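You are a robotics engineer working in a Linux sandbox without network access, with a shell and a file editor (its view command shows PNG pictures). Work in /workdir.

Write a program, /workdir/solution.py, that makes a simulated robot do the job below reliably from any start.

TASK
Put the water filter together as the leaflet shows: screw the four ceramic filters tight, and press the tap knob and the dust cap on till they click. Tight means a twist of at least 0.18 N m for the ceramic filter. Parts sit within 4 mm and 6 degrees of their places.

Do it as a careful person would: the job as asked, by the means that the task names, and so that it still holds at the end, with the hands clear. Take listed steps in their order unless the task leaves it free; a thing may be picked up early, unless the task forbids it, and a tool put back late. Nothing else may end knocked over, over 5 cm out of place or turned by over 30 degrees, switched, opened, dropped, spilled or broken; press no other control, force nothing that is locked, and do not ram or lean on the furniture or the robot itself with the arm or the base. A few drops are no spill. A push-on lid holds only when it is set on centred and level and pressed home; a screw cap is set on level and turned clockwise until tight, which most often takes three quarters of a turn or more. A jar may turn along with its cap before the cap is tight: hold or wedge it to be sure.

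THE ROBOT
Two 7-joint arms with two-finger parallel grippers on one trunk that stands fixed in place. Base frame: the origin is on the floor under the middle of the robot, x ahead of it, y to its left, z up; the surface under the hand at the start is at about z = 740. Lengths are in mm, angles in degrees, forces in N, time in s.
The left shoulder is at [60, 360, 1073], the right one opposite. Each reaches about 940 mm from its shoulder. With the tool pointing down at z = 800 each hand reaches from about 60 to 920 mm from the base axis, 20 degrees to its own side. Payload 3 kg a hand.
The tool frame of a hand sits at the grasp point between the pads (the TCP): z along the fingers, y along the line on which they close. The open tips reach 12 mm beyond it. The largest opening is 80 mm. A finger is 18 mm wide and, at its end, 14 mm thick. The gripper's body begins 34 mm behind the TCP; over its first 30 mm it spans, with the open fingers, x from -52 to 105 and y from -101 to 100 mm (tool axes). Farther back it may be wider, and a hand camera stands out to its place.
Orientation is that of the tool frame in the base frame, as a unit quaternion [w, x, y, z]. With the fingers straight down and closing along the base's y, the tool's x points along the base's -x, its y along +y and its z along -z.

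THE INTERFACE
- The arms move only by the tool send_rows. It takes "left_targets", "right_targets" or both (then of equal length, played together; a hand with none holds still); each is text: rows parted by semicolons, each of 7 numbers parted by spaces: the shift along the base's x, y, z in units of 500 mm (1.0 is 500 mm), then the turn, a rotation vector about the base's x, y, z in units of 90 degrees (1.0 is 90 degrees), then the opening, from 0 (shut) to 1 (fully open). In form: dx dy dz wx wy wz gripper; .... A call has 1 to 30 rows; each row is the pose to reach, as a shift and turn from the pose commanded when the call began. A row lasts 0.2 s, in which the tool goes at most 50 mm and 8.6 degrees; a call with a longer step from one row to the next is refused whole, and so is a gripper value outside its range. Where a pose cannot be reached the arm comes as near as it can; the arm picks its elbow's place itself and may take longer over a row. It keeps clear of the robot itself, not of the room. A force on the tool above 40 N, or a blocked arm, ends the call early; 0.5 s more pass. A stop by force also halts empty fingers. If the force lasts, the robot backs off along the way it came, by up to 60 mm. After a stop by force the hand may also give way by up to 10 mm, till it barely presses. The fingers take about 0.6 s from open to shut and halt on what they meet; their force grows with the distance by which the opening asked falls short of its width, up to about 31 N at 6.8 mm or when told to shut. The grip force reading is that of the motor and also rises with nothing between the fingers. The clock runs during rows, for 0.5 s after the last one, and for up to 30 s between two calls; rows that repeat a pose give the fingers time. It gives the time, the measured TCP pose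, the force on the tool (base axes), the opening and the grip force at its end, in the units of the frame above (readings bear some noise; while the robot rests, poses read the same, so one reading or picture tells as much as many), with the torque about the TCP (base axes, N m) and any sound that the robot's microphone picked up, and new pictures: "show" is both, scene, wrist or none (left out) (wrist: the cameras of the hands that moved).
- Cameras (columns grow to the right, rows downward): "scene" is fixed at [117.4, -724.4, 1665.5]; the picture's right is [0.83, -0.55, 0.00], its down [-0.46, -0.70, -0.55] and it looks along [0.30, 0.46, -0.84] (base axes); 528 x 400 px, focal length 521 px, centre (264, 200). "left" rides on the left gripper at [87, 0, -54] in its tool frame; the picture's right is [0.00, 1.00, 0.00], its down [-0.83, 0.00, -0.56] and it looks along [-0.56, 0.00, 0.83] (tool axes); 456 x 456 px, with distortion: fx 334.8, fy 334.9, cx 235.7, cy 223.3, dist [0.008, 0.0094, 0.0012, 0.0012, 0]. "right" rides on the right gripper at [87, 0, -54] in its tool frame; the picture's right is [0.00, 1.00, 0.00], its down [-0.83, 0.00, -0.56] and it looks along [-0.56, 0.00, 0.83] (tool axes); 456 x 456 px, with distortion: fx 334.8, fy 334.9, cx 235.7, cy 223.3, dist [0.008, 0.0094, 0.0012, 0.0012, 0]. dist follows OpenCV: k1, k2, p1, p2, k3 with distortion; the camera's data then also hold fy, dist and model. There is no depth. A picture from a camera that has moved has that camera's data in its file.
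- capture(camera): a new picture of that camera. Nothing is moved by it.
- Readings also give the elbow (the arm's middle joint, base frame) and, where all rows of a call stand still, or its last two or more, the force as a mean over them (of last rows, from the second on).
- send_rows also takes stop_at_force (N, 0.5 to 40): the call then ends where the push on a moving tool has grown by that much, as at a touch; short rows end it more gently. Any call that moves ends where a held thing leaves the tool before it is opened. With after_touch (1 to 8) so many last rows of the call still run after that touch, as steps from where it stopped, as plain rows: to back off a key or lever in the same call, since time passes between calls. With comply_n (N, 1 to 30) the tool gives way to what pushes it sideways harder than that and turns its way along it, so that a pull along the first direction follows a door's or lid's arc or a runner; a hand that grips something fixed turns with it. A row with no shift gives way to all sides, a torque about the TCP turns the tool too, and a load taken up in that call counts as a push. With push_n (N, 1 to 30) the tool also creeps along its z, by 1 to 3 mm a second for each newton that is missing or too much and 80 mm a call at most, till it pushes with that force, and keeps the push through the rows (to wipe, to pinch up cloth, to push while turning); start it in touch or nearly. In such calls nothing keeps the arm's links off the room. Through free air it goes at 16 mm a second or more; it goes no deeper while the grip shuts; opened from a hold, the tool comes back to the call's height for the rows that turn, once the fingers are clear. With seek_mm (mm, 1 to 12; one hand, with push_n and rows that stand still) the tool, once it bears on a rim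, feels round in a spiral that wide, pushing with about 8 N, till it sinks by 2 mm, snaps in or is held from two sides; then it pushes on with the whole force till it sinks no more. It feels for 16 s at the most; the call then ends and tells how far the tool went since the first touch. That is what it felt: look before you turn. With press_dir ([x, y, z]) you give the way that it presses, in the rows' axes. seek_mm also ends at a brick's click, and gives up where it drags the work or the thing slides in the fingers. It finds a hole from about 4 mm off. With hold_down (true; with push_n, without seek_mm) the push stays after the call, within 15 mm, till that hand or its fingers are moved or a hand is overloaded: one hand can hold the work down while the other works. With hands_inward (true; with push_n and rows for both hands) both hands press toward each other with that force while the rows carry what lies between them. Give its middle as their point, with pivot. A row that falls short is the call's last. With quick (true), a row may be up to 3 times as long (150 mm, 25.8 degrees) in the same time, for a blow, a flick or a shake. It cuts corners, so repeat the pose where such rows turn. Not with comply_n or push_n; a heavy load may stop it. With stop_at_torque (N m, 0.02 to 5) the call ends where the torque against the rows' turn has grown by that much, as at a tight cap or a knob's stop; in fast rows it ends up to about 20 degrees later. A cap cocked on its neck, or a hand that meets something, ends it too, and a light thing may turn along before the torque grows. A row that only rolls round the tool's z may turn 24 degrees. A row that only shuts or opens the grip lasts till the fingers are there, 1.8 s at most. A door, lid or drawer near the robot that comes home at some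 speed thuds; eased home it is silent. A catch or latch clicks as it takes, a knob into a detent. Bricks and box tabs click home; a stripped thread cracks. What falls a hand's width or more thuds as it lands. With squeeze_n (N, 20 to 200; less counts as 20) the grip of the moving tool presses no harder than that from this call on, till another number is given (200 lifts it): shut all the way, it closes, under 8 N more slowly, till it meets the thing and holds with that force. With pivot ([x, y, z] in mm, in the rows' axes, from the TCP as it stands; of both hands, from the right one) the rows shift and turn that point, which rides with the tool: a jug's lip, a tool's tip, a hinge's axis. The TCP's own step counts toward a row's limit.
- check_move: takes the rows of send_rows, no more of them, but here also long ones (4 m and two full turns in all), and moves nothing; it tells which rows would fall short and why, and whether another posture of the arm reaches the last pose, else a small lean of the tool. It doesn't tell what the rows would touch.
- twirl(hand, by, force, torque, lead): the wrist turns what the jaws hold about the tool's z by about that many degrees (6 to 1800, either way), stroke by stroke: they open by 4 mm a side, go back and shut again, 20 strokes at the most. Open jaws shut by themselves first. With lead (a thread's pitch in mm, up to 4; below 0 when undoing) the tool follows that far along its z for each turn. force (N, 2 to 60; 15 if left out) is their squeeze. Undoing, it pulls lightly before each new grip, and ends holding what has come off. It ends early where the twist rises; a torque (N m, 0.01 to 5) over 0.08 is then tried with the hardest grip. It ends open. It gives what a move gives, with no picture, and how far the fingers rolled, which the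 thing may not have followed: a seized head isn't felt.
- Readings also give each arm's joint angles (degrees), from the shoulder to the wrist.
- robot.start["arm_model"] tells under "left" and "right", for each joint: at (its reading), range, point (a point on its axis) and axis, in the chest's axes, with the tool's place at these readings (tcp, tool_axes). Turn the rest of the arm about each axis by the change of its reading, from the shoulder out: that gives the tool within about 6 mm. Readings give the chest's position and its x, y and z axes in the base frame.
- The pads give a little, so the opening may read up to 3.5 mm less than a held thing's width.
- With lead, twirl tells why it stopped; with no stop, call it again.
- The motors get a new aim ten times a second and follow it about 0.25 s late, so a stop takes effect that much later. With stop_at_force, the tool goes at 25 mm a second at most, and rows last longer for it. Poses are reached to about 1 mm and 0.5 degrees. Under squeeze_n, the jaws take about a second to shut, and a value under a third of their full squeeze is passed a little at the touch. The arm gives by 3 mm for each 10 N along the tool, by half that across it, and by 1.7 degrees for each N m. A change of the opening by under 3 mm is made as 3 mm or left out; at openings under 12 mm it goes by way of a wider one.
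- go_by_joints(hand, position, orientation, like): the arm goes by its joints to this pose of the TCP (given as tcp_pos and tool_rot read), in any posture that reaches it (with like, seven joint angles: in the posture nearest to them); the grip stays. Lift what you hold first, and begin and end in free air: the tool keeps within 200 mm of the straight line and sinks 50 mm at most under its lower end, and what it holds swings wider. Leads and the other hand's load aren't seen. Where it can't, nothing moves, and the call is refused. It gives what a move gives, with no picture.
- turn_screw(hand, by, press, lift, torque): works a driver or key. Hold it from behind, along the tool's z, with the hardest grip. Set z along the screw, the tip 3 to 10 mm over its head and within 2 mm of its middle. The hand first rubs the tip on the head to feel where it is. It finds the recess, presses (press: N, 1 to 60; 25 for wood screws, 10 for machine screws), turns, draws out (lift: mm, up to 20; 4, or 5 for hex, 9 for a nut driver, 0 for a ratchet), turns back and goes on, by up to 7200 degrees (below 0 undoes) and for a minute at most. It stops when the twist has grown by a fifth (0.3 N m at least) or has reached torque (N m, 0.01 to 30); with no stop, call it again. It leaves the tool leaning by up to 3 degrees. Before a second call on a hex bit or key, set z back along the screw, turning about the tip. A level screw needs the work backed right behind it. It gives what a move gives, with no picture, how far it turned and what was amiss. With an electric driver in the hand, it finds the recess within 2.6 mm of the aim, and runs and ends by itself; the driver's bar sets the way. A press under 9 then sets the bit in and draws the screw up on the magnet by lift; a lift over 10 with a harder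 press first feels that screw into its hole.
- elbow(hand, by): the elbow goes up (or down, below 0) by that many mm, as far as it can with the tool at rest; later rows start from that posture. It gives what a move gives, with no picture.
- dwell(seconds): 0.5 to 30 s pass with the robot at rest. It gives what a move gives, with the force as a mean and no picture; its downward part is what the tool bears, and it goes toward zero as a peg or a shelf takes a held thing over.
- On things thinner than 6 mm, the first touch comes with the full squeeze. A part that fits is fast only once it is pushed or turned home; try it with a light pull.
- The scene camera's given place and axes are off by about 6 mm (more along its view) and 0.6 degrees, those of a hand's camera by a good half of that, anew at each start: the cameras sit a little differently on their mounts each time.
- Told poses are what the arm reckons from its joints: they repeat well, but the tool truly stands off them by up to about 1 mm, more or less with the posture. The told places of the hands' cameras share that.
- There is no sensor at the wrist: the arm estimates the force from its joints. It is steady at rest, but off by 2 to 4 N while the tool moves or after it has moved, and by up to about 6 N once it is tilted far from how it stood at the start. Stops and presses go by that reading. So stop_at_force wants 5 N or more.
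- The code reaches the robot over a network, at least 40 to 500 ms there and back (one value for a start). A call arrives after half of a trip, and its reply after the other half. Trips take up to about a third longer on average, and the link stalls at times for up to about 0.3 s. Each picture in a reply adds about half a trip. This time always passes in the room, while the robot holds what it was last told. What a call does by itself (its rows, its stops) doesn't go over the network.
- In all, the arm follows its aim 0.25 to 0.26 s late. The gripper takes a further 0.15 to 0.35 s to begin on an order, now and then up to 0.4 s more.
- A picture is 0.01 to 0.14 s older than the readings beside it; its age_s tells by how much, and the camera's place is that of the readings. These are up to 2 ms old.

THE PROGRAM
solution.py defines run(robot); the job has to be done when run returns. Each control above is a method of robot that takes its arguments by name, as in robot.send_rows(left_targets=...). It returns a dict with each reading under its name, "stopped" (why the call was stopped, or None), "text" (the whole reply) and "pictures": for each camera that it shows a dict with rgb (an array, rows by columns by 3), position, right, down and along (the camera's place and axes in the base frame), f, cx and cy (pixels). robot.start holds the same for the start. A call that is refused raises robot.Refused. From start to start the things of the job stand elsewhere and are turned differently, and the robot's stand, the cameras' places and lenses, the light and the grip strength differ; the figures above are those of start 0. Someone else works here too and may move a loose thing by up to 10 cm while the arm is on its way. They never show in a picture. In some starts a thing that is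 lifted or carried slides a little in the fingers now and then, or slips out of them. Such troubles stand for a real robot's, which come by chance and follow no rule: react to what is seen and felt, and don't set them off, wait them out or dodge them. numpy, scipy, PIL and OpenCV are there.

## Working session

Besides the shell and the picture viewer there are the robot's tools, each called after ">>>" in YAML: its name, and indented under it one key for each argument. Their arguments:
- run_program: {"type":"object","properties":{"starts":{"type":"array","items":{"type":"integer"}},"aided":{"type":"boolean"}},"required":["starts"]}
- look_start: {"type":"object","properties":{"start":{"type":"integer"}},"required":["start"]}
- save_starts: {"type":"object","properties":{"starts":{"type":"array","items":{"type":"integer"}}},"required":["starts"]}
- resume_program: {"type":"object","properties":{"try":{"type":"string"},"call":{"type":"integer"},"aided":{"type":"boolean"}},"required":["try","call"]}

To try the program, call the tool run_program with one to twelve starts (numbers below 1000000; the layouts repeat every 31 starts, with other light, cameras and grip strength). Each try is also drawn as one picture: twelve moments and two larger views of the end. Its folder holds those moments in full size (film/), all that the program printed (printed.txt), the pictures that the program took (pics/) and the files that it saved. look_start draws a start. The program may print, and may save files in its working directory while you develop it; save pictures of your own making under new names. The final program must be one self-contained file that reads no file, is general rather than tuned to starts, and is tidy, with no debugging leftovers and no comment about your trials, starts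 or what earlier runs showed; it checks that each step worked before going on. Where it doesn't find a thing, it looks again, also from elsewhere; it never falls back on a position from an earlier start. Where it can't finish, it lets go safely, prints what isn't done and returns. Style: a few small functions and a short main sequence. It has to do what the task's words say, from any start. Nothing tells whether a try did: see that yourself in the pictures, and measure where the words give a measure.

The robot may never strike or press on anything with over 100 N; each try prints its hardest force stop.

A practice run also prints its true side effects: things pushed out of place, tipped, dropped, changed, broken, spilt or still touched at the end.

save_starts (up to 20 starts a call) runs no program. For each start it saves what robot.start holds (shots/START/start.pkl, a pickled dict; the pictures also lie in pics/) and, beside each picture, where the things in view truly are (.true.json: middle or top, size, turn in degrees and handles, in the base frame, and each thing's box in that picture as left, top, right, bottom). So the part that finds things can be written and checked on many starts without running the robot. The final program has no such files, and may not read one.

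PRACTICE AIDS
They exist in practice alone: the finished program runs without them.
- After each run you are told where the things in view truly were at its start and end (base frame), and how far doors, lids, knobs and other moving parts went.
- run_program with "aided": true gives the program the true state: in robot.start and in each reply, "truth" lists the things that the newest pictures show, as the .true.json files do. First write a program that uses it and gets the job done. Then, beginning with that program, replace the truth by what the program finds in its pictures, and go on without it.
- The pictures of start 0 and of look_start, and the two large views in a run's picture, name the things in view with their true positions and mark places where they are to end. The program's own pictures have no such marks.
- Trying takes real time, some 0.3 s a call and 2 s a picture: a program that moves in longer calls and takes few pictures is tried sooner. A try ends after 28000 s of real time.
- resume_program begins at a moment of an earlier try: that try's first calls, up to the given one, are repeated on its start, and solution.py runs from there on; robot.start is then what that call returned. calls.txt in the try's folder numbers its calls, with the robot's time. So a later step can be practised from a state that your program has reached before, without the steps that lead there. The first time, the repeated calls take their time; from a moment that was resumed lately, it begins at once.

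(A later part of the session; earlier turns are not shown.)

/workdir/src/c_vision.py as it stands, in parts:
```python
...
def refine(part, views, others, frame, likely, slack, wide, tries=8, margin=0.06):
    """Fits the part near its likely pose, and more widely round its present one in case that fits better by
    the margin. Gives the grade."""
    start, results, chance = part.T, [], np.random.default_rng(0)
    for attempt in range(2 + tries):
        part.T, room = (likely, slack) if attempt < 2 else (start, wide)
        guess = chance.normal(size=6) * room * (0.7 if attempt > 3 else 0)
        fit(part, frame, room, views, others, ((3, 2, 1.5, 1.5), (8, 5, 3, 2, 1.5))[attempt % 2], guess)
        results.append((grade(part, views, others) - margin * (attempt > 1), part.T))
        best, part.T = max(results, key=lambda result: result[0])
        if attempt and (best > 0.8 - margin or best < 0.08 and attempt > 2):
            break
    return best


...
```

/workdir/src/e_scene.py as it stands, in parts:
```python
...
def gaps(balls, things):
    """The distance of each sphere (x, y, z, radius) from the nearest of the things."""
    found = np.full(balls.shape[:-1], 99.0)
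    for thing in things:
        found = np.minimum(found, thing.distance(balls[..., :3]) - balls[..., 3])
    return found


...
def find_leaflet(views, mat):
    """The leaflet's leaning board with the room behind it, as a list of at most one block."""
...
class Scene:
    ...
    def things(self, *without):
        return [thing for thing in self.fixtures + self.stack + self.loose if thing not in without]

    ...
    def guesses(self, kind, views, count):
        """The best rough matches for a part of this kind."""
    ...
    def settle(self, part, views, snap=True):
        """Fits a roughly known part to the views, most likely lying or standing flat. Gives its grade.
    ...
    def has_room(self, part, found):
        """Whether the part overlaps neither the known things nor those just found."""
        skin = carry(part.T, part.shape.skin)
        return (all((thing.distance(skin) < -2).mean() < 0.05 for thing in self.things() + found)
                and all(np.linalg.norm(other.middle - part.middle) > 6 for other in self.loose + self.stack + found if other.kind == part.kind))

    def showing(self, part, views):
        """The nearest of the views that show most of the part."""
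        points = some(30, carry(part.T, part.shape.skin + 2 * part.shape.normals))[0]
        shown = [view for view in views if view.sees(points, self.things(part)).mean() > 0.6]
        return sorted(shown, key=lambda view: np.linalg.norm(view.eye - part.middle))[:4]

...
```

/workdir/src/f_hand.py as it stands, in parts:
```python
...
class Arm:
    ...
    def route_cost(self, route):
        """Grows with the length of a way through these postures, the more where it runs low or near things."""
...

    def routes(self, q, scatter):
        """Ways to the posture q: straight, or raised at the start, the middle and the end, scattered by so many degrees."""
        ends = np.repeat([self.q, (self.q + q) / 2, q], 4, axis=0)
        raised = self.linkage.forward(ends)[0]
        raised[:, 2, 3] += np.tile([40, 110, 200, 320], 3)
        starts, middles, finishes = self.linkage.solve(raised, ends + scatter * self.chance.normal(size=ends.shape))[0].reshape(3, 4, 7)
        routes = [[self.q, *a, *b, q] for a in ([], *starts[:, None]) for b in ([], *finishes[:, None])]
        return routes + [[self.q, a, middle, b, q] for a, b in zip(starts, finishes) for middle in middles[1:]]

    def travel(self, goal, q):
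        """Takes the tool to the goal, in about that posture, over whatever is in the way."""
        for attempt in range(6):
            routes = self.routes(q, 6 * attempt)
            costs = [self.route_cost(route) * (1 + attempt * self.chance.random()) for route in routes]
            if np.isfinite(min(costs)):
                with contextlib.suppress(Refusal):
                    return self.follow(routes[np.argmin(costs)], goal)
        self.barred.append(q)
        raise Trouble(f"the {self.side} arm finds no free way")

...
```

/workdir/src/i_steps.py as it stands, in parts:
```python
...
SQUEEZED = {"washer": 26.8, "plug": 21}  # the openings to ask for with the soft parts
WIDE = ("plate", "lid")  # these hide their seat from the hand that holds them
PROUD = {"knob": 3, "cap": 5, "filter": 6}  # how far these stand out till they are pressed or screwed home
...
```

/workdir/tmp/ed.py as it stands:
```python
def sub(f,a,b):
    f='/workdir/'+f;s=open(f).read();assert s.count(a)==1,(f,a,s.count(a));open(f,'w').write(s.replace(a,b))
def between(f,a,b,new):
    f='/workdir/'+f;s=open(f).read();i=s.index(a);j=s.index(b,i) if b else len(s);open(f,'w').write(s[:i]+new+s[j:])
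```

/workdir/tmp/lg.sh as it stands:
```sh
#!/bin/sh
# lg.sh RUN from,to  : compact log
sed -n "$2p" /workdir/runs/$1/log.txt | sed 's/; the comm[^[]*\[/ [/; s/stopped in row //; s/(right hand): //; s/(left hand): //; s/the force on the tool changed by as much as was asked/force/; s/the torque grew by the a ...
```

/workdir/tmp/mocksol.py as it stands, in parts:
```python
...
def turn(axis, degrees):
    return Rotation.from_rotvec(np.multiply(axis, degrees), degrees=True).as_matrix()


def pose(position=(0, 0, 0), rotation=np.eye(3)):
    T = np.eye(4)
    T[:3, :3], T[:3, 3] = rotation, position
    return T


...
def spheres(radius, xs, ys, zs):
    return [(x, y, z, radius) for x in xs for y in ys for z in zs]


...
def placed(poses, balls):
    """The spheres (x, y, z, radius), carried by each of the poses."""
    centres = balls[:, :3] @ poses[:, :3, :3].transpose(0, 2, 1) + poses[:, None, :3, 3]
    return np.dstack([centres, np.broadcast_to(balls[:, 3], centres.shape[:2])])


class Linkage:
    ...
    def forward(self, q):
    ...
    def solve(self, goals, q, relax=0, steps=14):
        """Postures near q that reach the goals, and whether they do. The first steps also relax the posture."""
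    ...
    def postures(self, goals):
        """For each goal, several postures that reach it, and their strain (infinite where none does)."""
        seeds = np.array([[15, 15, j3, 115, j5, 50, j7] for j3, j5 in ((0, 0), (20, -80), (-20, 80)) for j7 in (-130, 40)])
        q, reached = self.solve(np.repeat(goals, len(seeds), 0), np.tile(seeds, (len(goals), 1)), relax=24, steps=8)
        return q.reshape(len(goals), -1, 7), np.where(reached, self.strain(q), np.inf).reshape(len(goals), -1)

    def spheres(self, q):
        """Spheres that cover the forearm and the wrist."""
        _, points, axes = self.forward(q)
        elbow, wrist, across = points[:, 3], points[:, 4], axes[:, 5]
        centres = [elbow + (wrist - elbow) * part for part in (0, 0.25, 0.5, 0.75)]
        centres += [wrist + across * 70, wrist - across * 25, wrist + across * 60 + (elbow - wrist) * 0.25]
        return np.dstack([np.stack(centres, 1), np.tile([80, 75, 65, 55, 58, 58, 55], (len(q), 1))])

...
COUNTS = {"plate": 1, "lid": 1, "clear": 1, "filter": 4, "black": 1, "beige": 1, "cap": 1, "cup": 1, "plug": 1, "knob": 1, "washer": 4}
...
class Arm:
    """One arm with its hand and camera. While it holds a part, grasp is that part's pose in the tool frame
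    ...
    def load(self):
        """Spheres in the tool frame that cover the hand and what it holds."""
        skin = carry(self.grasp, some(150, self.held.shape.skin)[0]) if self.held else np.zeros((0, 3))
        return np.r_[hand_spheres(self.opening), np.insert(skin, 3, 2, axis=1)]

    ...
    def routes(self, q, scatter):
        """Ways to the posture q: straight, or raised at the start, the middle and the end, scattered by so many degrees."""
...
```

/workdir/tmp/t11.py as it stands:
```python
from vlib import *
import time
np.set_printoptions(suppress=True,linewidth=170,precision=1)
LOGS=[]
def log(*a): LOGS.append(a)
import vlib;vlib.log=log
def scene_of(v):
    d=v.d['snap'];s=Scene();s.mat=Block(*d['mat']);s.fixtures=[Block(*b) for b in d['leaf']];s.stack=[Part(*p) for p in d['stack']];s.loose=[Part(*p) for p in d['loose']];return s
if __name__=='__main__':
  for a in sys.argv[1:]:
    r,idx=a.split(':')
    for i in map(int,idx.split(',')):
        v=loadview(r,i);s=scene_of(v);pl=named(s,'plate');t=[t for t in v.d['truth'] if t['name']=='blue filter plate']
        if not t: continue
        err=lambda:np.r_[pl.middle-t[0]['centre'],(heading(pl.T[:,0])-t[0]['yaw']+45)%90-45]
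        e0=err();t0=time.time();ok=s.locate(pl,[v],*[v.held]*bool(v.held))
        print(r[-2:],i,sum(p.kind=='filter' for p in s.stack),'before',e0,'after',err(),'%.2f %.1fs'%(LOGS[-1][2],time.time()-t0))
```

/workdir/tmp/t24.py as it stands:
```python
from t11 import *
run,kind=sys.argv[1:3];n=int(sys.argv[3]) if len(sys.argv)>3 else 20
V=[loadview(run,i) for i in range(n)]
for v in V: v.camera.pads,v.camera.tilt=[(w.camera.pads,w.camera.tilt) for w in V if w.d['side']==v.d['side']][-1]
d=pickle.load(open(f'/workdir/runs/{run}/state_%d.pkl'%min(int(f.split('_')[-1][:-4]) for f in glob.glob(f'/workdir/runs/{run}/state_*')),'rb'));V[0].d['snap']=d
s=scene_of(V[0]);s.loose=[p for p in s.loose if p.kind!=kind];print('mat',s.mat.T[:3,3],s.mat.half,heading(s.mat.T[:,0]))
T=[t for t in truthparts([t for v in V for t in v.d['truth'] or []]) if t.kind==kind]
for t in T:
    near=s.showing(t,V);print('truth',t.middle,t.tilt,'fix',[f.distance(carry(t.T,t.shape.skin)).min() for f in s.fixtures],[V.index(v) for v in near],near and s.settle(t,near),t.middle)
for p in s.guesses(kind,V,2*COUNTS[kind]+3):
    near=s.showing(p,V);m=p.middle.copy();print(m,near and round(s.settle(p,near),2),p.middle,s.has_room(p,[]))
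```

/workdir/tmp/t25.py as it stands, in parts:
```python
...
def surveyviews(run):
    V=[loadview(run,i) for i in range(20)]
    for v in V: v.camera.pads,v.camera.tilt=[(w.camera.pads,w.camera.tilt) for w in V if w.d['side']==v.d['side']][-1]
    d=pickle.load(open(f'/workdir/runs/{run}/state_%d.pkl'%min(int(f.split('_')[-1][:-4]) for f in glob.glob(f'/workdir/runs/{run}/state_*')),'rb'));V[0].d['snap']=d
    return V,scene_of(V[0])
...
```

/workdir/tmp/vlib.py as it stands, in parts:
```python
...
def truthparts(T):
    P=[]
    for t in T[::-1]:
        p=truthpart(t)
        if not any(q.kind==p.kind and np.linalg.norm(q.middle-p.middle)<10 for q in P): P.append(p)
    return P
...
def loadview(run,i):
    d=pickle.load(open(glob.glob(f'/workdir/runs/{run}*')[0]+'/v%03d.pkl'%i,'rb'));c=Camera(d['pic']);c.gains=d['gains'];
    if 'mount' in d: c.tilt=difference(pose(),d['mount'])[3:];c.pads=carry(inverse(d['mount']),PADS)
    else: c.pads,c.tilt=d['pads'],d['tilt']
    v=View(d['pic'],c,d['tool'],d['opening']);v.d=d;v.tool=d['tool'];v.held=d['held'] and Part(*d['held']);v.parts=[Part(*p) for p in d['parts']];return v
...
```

```bash
cd /workdir/tmp; export OMP_NUM_THREADS=1; grep -o "('filter', [-0-9]*, [-0-9]*, [-0-9]*)" ../runs/028_start50/log.txt | tr '\n' ' '; echo; sh lg.sh 028_start50 227,233 150;sh lg.sh 028_start50 270,281 150;  sh lg.sh 028_start50 116,123 150 | grep -v truth-est; sh lg.sh 028_start60 258,266 150| grep -v truth-est;  sh lg.sh 028_start92 252,260 150| grep -v truth-est; python t24.py 028_start50 filter
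```

```text
('filter', 558, -490, 762) ('filter', 263, 4, 766) ('filter', 606, -75, 768) 
 234 shove filter [ 618. -346.  759.] 19.59 right [ 620. -284.  765.] [ 615. -409.  765.]
 235 TROUBLE the filter could not be gripped where it was
v111v112v113 243 == ('filter', 'plate', (-30, -30, 19)) wall 970 call 502
 246 shove filter [606. -76. 768.] 36.76 right [ 584. -135.  774.] [610. -64. 774.]
 247 TROUBLE the filter could not be gripped where it was
v114v115v116 255 == ('filter', 'plate', (-30, -30, 19)) wall 999 call 520
 257 plan filter [656.  -5. 759.] 7.23 5.06 left 64.0 [ 10.  51.  17.  78.  16.  63. -91.]
 266 == ('filter', 'plate', (30, -30, 19)) wall 1153 call 609
 266 TROUBLE no filter was found
v128v129v130 278 == ('filter', 'plate', (30, -30, 19)) wall 1172 call 622
 278 plan filter [338. 129. 789.] 1.23 0.92 right 0.0 [ 54.  15.   6. 124.  -2.  41. -29.]
v131 279 look filter 0.21 0.21 [-1.2  0.5  0.1 -0.  -0.   0. ]
 279 TROUBLE the filter is not where it was
v132v133v134v135v136v137v138v139v140v141v142v143v144 310 == ('filter', 'plate', (30, -30, 19)) wall 1234 call 662
 310 TROUBLE no filter was found
v145v146v147v148v149v150v151v152v153v154v155v156v157 343 == ('filter', 'plate', (30, -30, 19)) wall 1298 call 704
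 343 TROUBLE no filter was found
v158v159v160v161v162v163v164v165v166v167v168v169v170 365 == ('filter', 'plate', (30, -30, 19)) wall 1352 call 742
 368 plan filter [ 344. -542.  759.] 10.83 8.62 right 90.0 [ 10.  -2. -36. 159.  -8.  35.  80.]
 163 plan washer [317.  66. 753.] 4.42 3.56 left 0.0 [ 36.   1.  13. 158.  -1.  21. -42.]
v68 165 look washer 0.84 0.84 [ 0.9  0.3  0.2 -0.   0.   0. ]
v69 165 look washer 0.88 0.87 [-0.1  0.2  0.4  0.   0.   0. ]
 165 gripped 27.6 29.8 [-0.4 -0.  -0.7]
v70 165 grasp washer 0.73 [-0.   0.1 -0.3  0.1 -0.   0. ] opening 27.6
 165 put 0.98 True [461. -30. 892.] [ 36.  10.   9. 123.  -2.  47. -46.]
 171 TROUBLE the left arm finds no free way
 214 == ('filter', 'plate', (30, -30, 19)) wall 1050 call 574
 216 plan filter [546. -92. 768.] 28.49 13.96 right 116.0 [  86.   22.  -52.  150.  -18.   -6. -124.]
v123 217 look filter 0.71 0.77 [ 2.6  0.6 -2.6  0.  -0.3  0.2]
v124 217 look filter 0.71 0.7 [ 0.1  0.   0.9 -0.   0.3  0.1]
 217 gripped 37.2 37.6 [-0.4 -0.   0.2]
v125 217 grasp filter 0.54 [ 0.6 -0.1 -0.7  0.   0.1 -0.1] opening 37.2
 218 put 14.95 False [ 540. -195.  768.] [ 28.  26.  -5. 121. -16.  55. -25.]
 223 TROUBLE the right arm finds no free way
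 304 == ('washer', 'plate', (30, -30, 11)) wall 901 call 525
 304 plan washer [518.   6. 753.] 5.02 3.71 left 0.0 [ 27.  25.  10. 121.  -8.  35.  -5.]
v142 306 look washer 0.87 0.87 [ 1.2 -0.7  0.1  0.   0.   0. ]
v143 306 look washer 0.84 0.78 [ 0.2 -0.3 -0.8 -0.   0.   0. ]
 306 gripped 28.8 29.8 [0.7 0.  0.7]
v144 306 grasp washer 0.62 [-0.1 -0.2 -1.9 -0.  -0.  -0. ] opening 28.8
 306 put 1.42 True [649. -69. 893.] [29. 39. 10. 78. -7. 63. -9.]
 310 TROUBLE the left arm finds no free way
mat [430.1  -1.2 740. ] [460.1 179.9   9. ] 88.86557769775392
truth [ 344. -542.  758.] 90 fix [np.float64(279.67074793213015)] [7, 8, 0] 0.5760460869591604 [ 344.5 -542.7  758.9]
truth [606. -76. 767.] 91 fix [np.float64(30.599360045994974)] [14, 16, 18, 15] 0.4805416175002976 [605.7 -75.3 767.8]
truth [264.   4. 767.] 90 fix [np.float64(358.1211091429417)] [6, 19, 11, 16] 0.6079571995160102 [263.3   2.9 767.9]
[264.    2.  767.9] 0.59 [263.3   2.9 767.9] True
[ 560.  -490.   758.9] 0.72 [ 558.2 -491.4  761.7] True
[336. 134. 789.] 0.28 [335.8 134.9 789. ] True
[604.  -74.  767.9] 0.47 [605.7 -75.3 767.8] True
[256.    2.  767.9] 0.28 [258.8   0.5 767.9] True
[ 620.  -322.   758.9] 0.24 [ 619.3 -320.2  758.9] True
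[ 556.  -486.   758.9] 0.33 [ 558.  -488.6  758.9] True
[ 348. -526.  780.] 0.23 [ 349.  -527.3  781.4] True
[ 620.  -370.   758.9] 0.2 [ 618.3 -367.3  758.9] True
[ 624.  -202.   758.9] 0.25 [ 620.8 -201.7  758.9] True
[608.  -78.  767.9] 0.25 [605.6 -78.2 767.9] True
```

```bash
cd /workdir/tmp; export OMP_NUM_THREADS=1 OPENBLAS_NUM_THREADS=1; cat t14.py | head -20; cat > t27.py <<'EOF'
from t11 import *
def armsof(run,i):
    v=loadview(run,i);s=scene_of(v);d=v.d['snap']
    class R: start={**pickle.load(open('/workdir/shots/0/start.pkl','rb')),**d['start']}
    arms=Arm(R,'right',s),Arm(R,'left',s);arms[0].other,arms[1].other=arms[1],arms[0]
    for a in arms:
        if a.side==v.d['side']:
            a.q,a.tool,a.opening=v.d['q'],v.d['tool'],v.d['opening'];a.held=v.held;a.grasp=d['arms'][a.side]['grasp'];a.width=a.opening;me=a
        else:
            q,st=a.linkage.postures(a.berth[None]);a.q=q[0,st[0].argmin()];a.tool=a.berth
    return v,s,arms,me
if __name__=='__main__':
  for run,i,tgt,q in (('028_start50',70,[461,-30,892+55],[36,10,9,123,-2,47,-46]),('028_start60',125,0,[28,26,-5,121,-16,55,-25]),('028_start92',144,0,[29,39,10,78,-7,63,-9])):
    v,s,arms,a=armsof(run,i);q=np.array(q,float);print(run,a.tool[:3,3],a.tool[:3,2],a.tool[:3,0],'tank',s.stack[0].T[:3,3])
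    for route in a.routes(q,0)[::5][:5]:
        qq = np.concatenate([np.linspace(x, y, int(np.abs(y - x).max() / 2) + 2) for x, y in zip(route, route[1:])])
        balls = np.concatenate([placed(a.linkage.forward(qq)[0], a.load()), a.linkage.spheres(qq)], axis=1);T=s.things()+s.ground
        G=np.array([gaps(balls,[t]) for t in T]);room=G.min((0,2));k=np.unravel_index(G.argmin(),G.shape)
        print('  ',room[:14],room[-1],'min %.1f'%G.min(),getattr(T[k[0]],'kind','block'),k[1],len(qq),a.load()[k[2]] if k[2]<len(a.load()) else 'arm')
EOF
python t27.py
```

```text
from t4 import *
import vlib;vlib.log=print
def state(run,call,L):
    d=pickle.load(open(glob.glob(f'/workdir/runs/{run}*')[0]+f'/state_{call}.pkl','rb'));s,arms=layout(L)
    s.mat=Block(*d['mat']);s.fixtures=[Block(*b) for b in d['leaf']];s.stack=[Part(*p) for p in d['stack']];s.loose=[Part(*p) for p in d['loose']]
    return s,arms
if __name__=='__main__':
  for call in (52,125):
    s,arms=state('022_start62',call,0);p=[p for p in s.loose if p.kind=='knob'][0];print(p.middle,p.axis,s.stack[0].T[:3,3])
    for a in arms:
        for pl in pick_plans(a,p):
            put=put_plan(a,p,pl.grip,pl.width,SEATS[0]);print(a.side,pl.way,round(pl.cost,1),pl.opening,pl.q,put and (put.cost,put.final))
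    grip,w,c=grips(p)[-1];turns = np.array([pose(rotation=turn(Z, heading(p.T[2, :2]) + roll)) for roll in (0,180,-12,12,168,192)])
    for o in (42,48,56): print(o,hand_costs(arms[1],p.T@turns@grip,o,p))
    G=p.T@turns@grip
    for name,T in (('ground',s.ground),('stack',s.stack),('part',[p]),('loose',[q for q in s.loose if q is not p])):
        g=gaps(placed(G,hand_spheres(42)),T);print(name,g[:,:2*len(FINGER)].min(1),g[:,2*len(FINGER):].min(1))
028_start50 [318.3  67.3 807.4] [ 0.  0. -1.] [0. 1. 0.] tank [491.1  -1.2 747.9]
   [ 15.    3.   -9.  -21.  -19.  -21.  -17.  -14.2  -9.  -14.   -6.   -8.   -7.   -3. ] 35.0 min -21.0 plate 3 19 [  0.  80. -62.  22.]
   [15.  15.  14.1 14.  12.6 13.  13.   2.  -9.  -7.8 -2.   1.2  0.   0.8] 35.0 min -9.0 plate 8 25 [ -9.  91. -44.  10.]
   [15.  13.  11.   9.3  7.   6.   6.8 12.7 19.4 26.7 35.2 43.3 51.5 51.5] 35.0 min 6.0 plate 5 32 [ -9.  91. -44.  10.]
   [15.  11.   8.   3.9  0.  -2.   3.  11.8 22.4 32.3 43.2 53.2 61.8 67.3] 35.0 min -2.0 plate 5 40 [ -9.  91. -44.  10.]
   [ 15.   10.    4.    0.   -7.  -11.   -1.9   9.2  19.   28.3  37.   35.8  38.6  43.9] 35.0 min -11.0 plate 5 54 [ -9.  91. -44.  10.]
028_start60 [520.2 -93.4 812.9] [ 0.4  0.  -0.9] [0.9 0.  0.4] tank [588.6  20.6 747.4]
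   [  1.  -4.  -9.  -9. -11. -15. -18. -20. -22. -23. -23. -23. -23. -23.] 51.62889928006348 min -23.0 tank 9 48 [  0. -80. -62.  22.]
   [  1.    1.    1.   -3.   -3.   -3.   -8.  -10.  -11.  -14.9 -18.  -22.  -23.  -21. ] 51.62889928006348 min -23.8 plate 19 54 [  0. -80. -62.  22.]
   [ 1.   0.  -1.  -6.  -6.  -0.5  9.2 10.  11.  12.3 16.3 19.5 19.5 13.3] 51.62889928006348 min -6.0 plate 3 61 [  9. -91. -44.  10.]
   [ 1.  -1.  -2.  -7.  -7.8  2.  -1.  -3.  -1.   0.   8.2 17.2 20.9 26.2] 51.62889928006348 min -7.8 plate 4 69 [  9. -91. -44.  10.]
   [ 1.  -1.  -3.  -9.  -9.  -3.  -6.  -6.  -4.  -3.   4.   3.   2.   3.4] 51.62889928006348 min -9.0 plate 3 80 [  9. -91. -44.  10.]
028_start92 [519.6   4.4 805.9] [-0.  0. -1.] [-0.7  0.7  0. ] tank [650.3 -26.6 749.2]
   [ 10.5  -0.2  -8.  -16.2 -22.4 -22.  -16.9 -14.  -14.  -13.  -14.  -12.   -9.   -8. ] 34.0 min -22.4 plate 4 22 [  0.  80. -62.  22.]
   [ 10.5   7.    7.    8.    8.    0.   -6.9 -11.   -6.8 -11.   -9.4  -8.   -8.   -8. ] 34.0 min -11.0 plate 7 27 [ -9.  52. -44.  10.]
   [10.5  6.   5.   5.  10.9 21.9 33.  34.1 34.1 26.3 19.1 12.8 10.   8.8] 34.0 min 5.0 plate 2 31 [-41.   7. -62.  11.]
   [10.5  5.   2.   0.2  8.6 21.8 24.  25.5 34.5 48.  63.5 79.3 95.  95. ] 34.0 min 0.2 plate 3 34 [-41.   7. -51.  11.]
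   [10.5  3.  -1.  -5.  -0.6  9.  12.  10.  13.3 24.4 38.3 52.4 67.9 82.7] 34.0 min -5.0 plate 3 41 [-41.   7. -51.  11.]
```

```bash
cd /workdir/tmp; export OMP_NUM_THREADS=1 OPENBLAS_NUM_THREADS=1; python - <<'EOF'
from ed import *
between('src/f_hand.py','    def routes(self','        routes = [[self.q, *a','''    def roomier(self, tool, reach):
        """No shift if the hand has room at this pose, or else the level one of that length that gives it the most."""
        shifts = np.array([pose()] + [pose(reach * turn(Z, yaw) @ X) for yaw in range(0, 360, 30)])
        return shifts[gaps(placed(shifts @ tool, self.load()), self.scene.things()).min(1).clip(max=40).argmax()]

    def routes(self, q, attempt):
        """Ways to the posture q: straight, or raised at the start, the middle and the end; wider ones with each attempt."""
        ends = np.array([self.q, (self.q + q) / 2, q])
        raised = np.array([self.roomier(pose(40 * Z) @ tool, 40 + 15 * attempt) @ pose(height * Z) @ tool
                           for tool in self.linkage.forward(ends)[0] for height in (30, 110, 200, 320)])
        scattered = np.repeat(ends, 4, axis=0) + 6 * attempt * self.chance.normal(size=(12, 7))
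        starts, middles, finishes = self.linkage.solve(raised, scattered)[0].reshape(3, 4, 7)
''')
sub('src/f_hand.py','''        return routes + [[self.q, a, middle, b, q] for a, b in zip(starts, finishes) for middle in middles[1:]]''',
'''        routes += [[self.q, starts[0], a, b, q] for a, b in zip(starts[2:], finishes[:2])]
        routes += [[self.q, a, b, finishes[0], q] for a, b in zip(starts[:2], finishes[2:])]
        return routes + [[self.q, a, middle, b, q] for a, b in zip(starts, finishes) for middle in middles[1:]]''')
sub('src/f_hand.py','self.routes(q, 6 * attempt)','self.routes(q, attempt)')
sub('src/c_vision.py','''    best, part.T = max(results, key=lambda result: result[0])
    return best


def rough''','''    best, part.T = max(results, key=lambda result: result[0] + 0.04 * (result is results[0]))
    return best


def rough''')
sub('src/i_steps.py','''WIDE = ("plate", "lid")  # these hide their seat from the hand that holds them''','''BLIND = ("knob", "plate", "lid")  # these hide their seat from the hand that holds them''')
s=open('/workdir/src/i_steps.py').read().replace(' WIDE',' BLIND');open('/workdir/src/i_steps.py','w').write(s)
EOF
cat >> t27.py <<'EOF'
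    print('   costs',[round(min(a.route_cost(r) for r in a.routes(q,k)),0) for k in range(4)])
EOF
python t27.py | grep costs
cat > t28.py <<'EOF'
from t25 import *
import vlib
for run in sys.argv[1:]:
    V,s=surveyviews(run);s.fixtures=find_leaflet(V,s.mat);s.loose=[];t0=time.time()
    T=truthparts([t for v in V for t in v.d['truth'] or []]);out=[]
    if not T: continue
    for kind,count in COUNTS.items():
        G=s.guesses(kind,V,2*count+3);res=[]
        for r,p in enumerate(G):
            if near:=s.showing(p,V):
                sc=s.settle(p,near);t=[t for t in T if t.kind==kind and np.linalg.norm(t.middle-p.middle)<4]
                res.append((sc,r,p,t and t[0]))
        res.sort(key=lambda e:-e[0]);found=[];good={};bad=0
        for sc,r,p,t in res:
            if s.has_room(p,found):
                if t: good[id(t)]=(sc,r);found.append(p)
                else: bad=max(bad,sc)
        s.loose+=found;n=sum(t.kind==kind for t in T)
        out.append('%s %d/%d %.2f r%d (%.2f)'%(kind[:4],len(good),n,min([g[0] for g in good.values()]+[1]),max([g[1] for g in good.values()]+[0]),bad))
    print(run[-2:],' | '.join(out),'%.0fs'%(time.time()-t0),flush=True)
EOF
(python t28.py 028_start49 028_start50 028_start60 028_start92 022_start62 022_start64 > o1.txt 2>&1 &); python t28.py 022_start66 022_start67 022_start68 022_start69 025_start40 > o2.txt 2>&1; sleep 60; cat o1.txt o2.txt
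```

```text
   costs [np.float64(1301.0), np.float64(1258.0), np.float64(1544.0), np.float64(1615.0)]
   costs [np.float64(2090.0), np.float64(1906.0), np.float64(2244.0), np.float64(2430.0)]
   costs [np.float64(1159.0), np.float64(1240.0), np.float64(1315.0), np.float64(1280.0)]
49 plat 1/1 0.57 r0 (0.20) | lid 1/1 0.68 r0 (0.00) | clea 1/1 0.51 r0 (0.00) | filt 3/3 0.57 r4 (0.66) | blac 1/1 0.72 r0 (0.24) | beig 1/1 0.67 r0 (0.00) | cap 0/0 1.00 r0 (0.76) | cup 1/1 0.44 r0 (0.30) | plug 1/1 0.62 r0 (0.00) | knob 1/1 0.63 r1 (0.36) | wash 4/4 0.73 r3 (0.00) 72s
50 plat 1/1 0.70 r0 (0.20) | lid 1/1 0.74 r0 (0.00) | clea 1/1 0.63 r0 (0.00) | filt 2/3 0.47 r3 (0.72) | blac 1/1 0.75 r0 (0.31) | beig 1/1 0.56 r0 (0.10) | cap 0/0 1.00 r0 (0.83) | cup 1/1 0.63 r0 (0.38) | plug 1/1 0.70 r0 (0.00) | knob 1/1 0.70 r0 (0.39) | wash 4/4 0.61 r3 (0.00) 63s
60 plat 1/1 0.69 r0 (0.18) | lid 1/1 0.75 r0 (0.00) | clea 1/1 0.61 r0 (0.00) | filt 4/4 0.52 r3 (0.31) | blac 1/1 0.61 r0 (0.36) | beig 1/1 0.50 r0 (0.09) | cap 1/1 0.69 r0 (0.40) | cup 1/1 0.49 r0 (0.30) | plug 1/1 0.77 r0 (0.00) | knob 1/1 0.72 r0 (0.40) | wash 4/4 0.50 r3 (0.00) 66s
Traceback (most recent call last):
  File "/workdir/tmp/t28.py", line 5, in <module>
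    T=truthparts([t for v in V for t in v.d['truth'] or []]);out=[]
  File "/workdir/tmp/vlib.py", line 13, in truthparts
    p=truthpart(t)
  File "/workdir/tmp/vlib.py", line 7, in truthpart
    k=NAMES[t['name']];R=turn(Z,t['yaw'])@turn(X,t['tilt'] if t['tilt']>60 else 0);c=np.array(t['centre'])
      ~~~~~^^^^^^^^^^^
KeyError: 'green painted board'
66 plat 1/1 0.62 r0 (0.19) | lid 1/1 0.72 r0 (0.00) | clea 1/1 0.57 r0 (0.00) | filt 3/4 0.53 r3 (0.58) | blac 1/1 0.54 r0 (0.33) | beig 1/1 0.54 r0 (0.00) | cap 0/0 1.00 r0 (0.72) | cup 0/1 1.00 r0 (0.60) | plug 1/1 0.68 r0 (0.00) | knob 1/1 0.47 r1 (0.40) | wash 4/4 0.60 r3 (0.00) 62s
67 plat 1/1 0.54 r0 (0.21) | lid 1/1 0.80 r0 (0.00) | clea 1/1 0.51 r0 (0.00) | filt 3/4 0.50 r3 (0.58) | blac 1/1 0.60 r0 (0.36) | beig 1/1 0.58 r0 (0.09) | cap 1/1 0.63 r0 (0.33) | cup 1/1 0.54 r0 (0.33) | plug 1/1 0.70 r0 (0.00) | knob 1/1 0.66 r0 (0.33) | wash 4/4 0.61 r3 (0.00) 58s
68 plat 1/1 0.77 r0 (0.22) | lid 1/1 0.88 r0 (0.00) | clea 1/1 0.66 r1 (0.00) | filt 2/3 0.57 r1 (0.60) | blac 1/1 0.54 r0 (0.32) | beig 1/1 0.51 r0 (0.00) | cap 0/0 1.00 r0 (0.69) | cup 1/1 0.68 r0 (0.34) | plug 1/1 0.73 r0 (0.00) | knob 1/1 0.66 r1 (0.39) | wash 3/4 0.67 r3 (0.71) 53s
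69 plat 1/1 0.63 r0 (0.20) | lid 1/1 0.61 r0 (0.00) | clea 1/1 0.45 r0 (0.00) | filt 3/3 0.47 r9 (0.70) | blac 1/1 0.60 r0 (0.29) | beig 1/1 0.57 r0 (0.05) | cap 0/0 1.00 r0 (0.79) | cup 1/1 0.59 r0 (0.30) | plug 1/1 0.69 r0 (0.00) | knob 1/1 0.65 r0 (0.52) | wash 4/4 0.62 r3 (0.00) 65s
40 plat 1/1 0.68 r0 (0.21) | lid 1/1 0.74 r0 (0.00) | clea 1/1 0.62 r0 (0.03) | filt 4/4 0.62 r3 (0.31) | blac 1/1 0.71 r0 (0.44) | beig 1/1 0.58 r0 (0.07) | cap 0/0 1.00 r0 (0.78) | cup 1/1 0.68 r0 (0.33) | plug 1/1 0.81 r1 (0.00) | knob 1/1 0.71 r0 (0.38) | wash 4/4 0.68 r3 (0.00) 45s
```

```bash
cd /workdir; ls; wc -l src/*; cat mk.sh; free -m; ps aux | head -20
```

```text
mk.sh
pics
runs
shots
solution.py
src
start0
tmp
   67 src/a_head.py
  192 src/b_parts.py
  260 src/c_vision.py
   79 src/d_arm.py
  228 src/e_scene.py
  199 src/f_hand.py
   56 src/g_survey.py
  171 src/h_moves.py
  350 src/i_steps.py
 1602 total
#!/bin/sh
cd /workdir && cat src/[a-z]_*.py tmp/dev_head2.py tmp/dev_main.py "$@" > solution.py
               total        used        free      shared  buff/cache   available
Mem:            3984         359        3596          13         270        3625
Swap:              0           0           0
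USER       PID %CPU %MEM    VSZ   RSS TTY      STAT START   TIME COMMAND
root         1  0.4  0.3  66316 13884 ?        S<Ll Dec27   2:16 /process_api --firecracker-init --addr 0.0.0.0:2024 --max-ws-buffer-size 32768 --block-local-connections --log-vsock-port 5002 --control-vsock-port 5001 --listen-vsock-port 2024 --tcp-readiness-only --auth-required
root         2  0.0  0.0      0     0 ?        S    Dec27   0:00 [kthreadd]
root         3  0.0  0.0      0     0 ?        S    Dec27   0:00 [pool_workqueue_release]
root         4  0.0  0.0      0     0 ?        I<   Dec27   0:00 [kworker/R-rcu_gp]
root         5  0.0  0.0      0     0 ?        I<   Dec27   0:00 [kworker/R-sync_wq]
root         6  0.0  0.0      0     0 ?        I<   Dec27   0:00 [kworker/R-kvfree_rcu_reclaim]
root         7  0.0  0.0      0     0 ?        I<   Dec27   0:00 [kworker/R-slub_flushwq]
root         8  0.0  0.0      0     0 ?        I<   Dec27   0:00 [kworker/R-netns]
root        10  0.0  0.0      0     0 ?        I<   Dec27   0:00 [kworker/0:0H-kblockd]
root        13  0.0  0.0      0     0 ?        I<   Dec27   0:00 [kworker/R-mm_percpu_wq]
root        14  0.0  0.0      0     0 ?        S    Dec27   0:00 [ksoftirqd/0]
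root        15  0.0  0.0      0     0 ?        I    Dec27   0:02 [rcu_preempt]
root        16  0.0  0.0      0     0 ?        S    Dec27   0:00 [rcu_exp_par_gp_kthread_worker/0]
root        17  0.0  0.0      0     0 ?        S    Dec27   0:00 [rcu_exp_gp_kthread_worker]
root        18  0.0  0.0      0     0 ?        S    Dec27   0:00 [migration/0]
root        19  0.0  0.0      0     0 ?        I<   Dec27   0:00 [kworker/R-vmap_drain]
root        20  0.0  0.0      0     0 ?        I<   Dec27   0:00 [kworker/R-vmap_drain_helpers]
root        21  0.0  0.0      0     0 ?        S    Dec27   0:00 [cpuhp/0]
root        22  0.0  0.0      0     0 ?        S    Dec27   0:00 [cpuhp/1]
```

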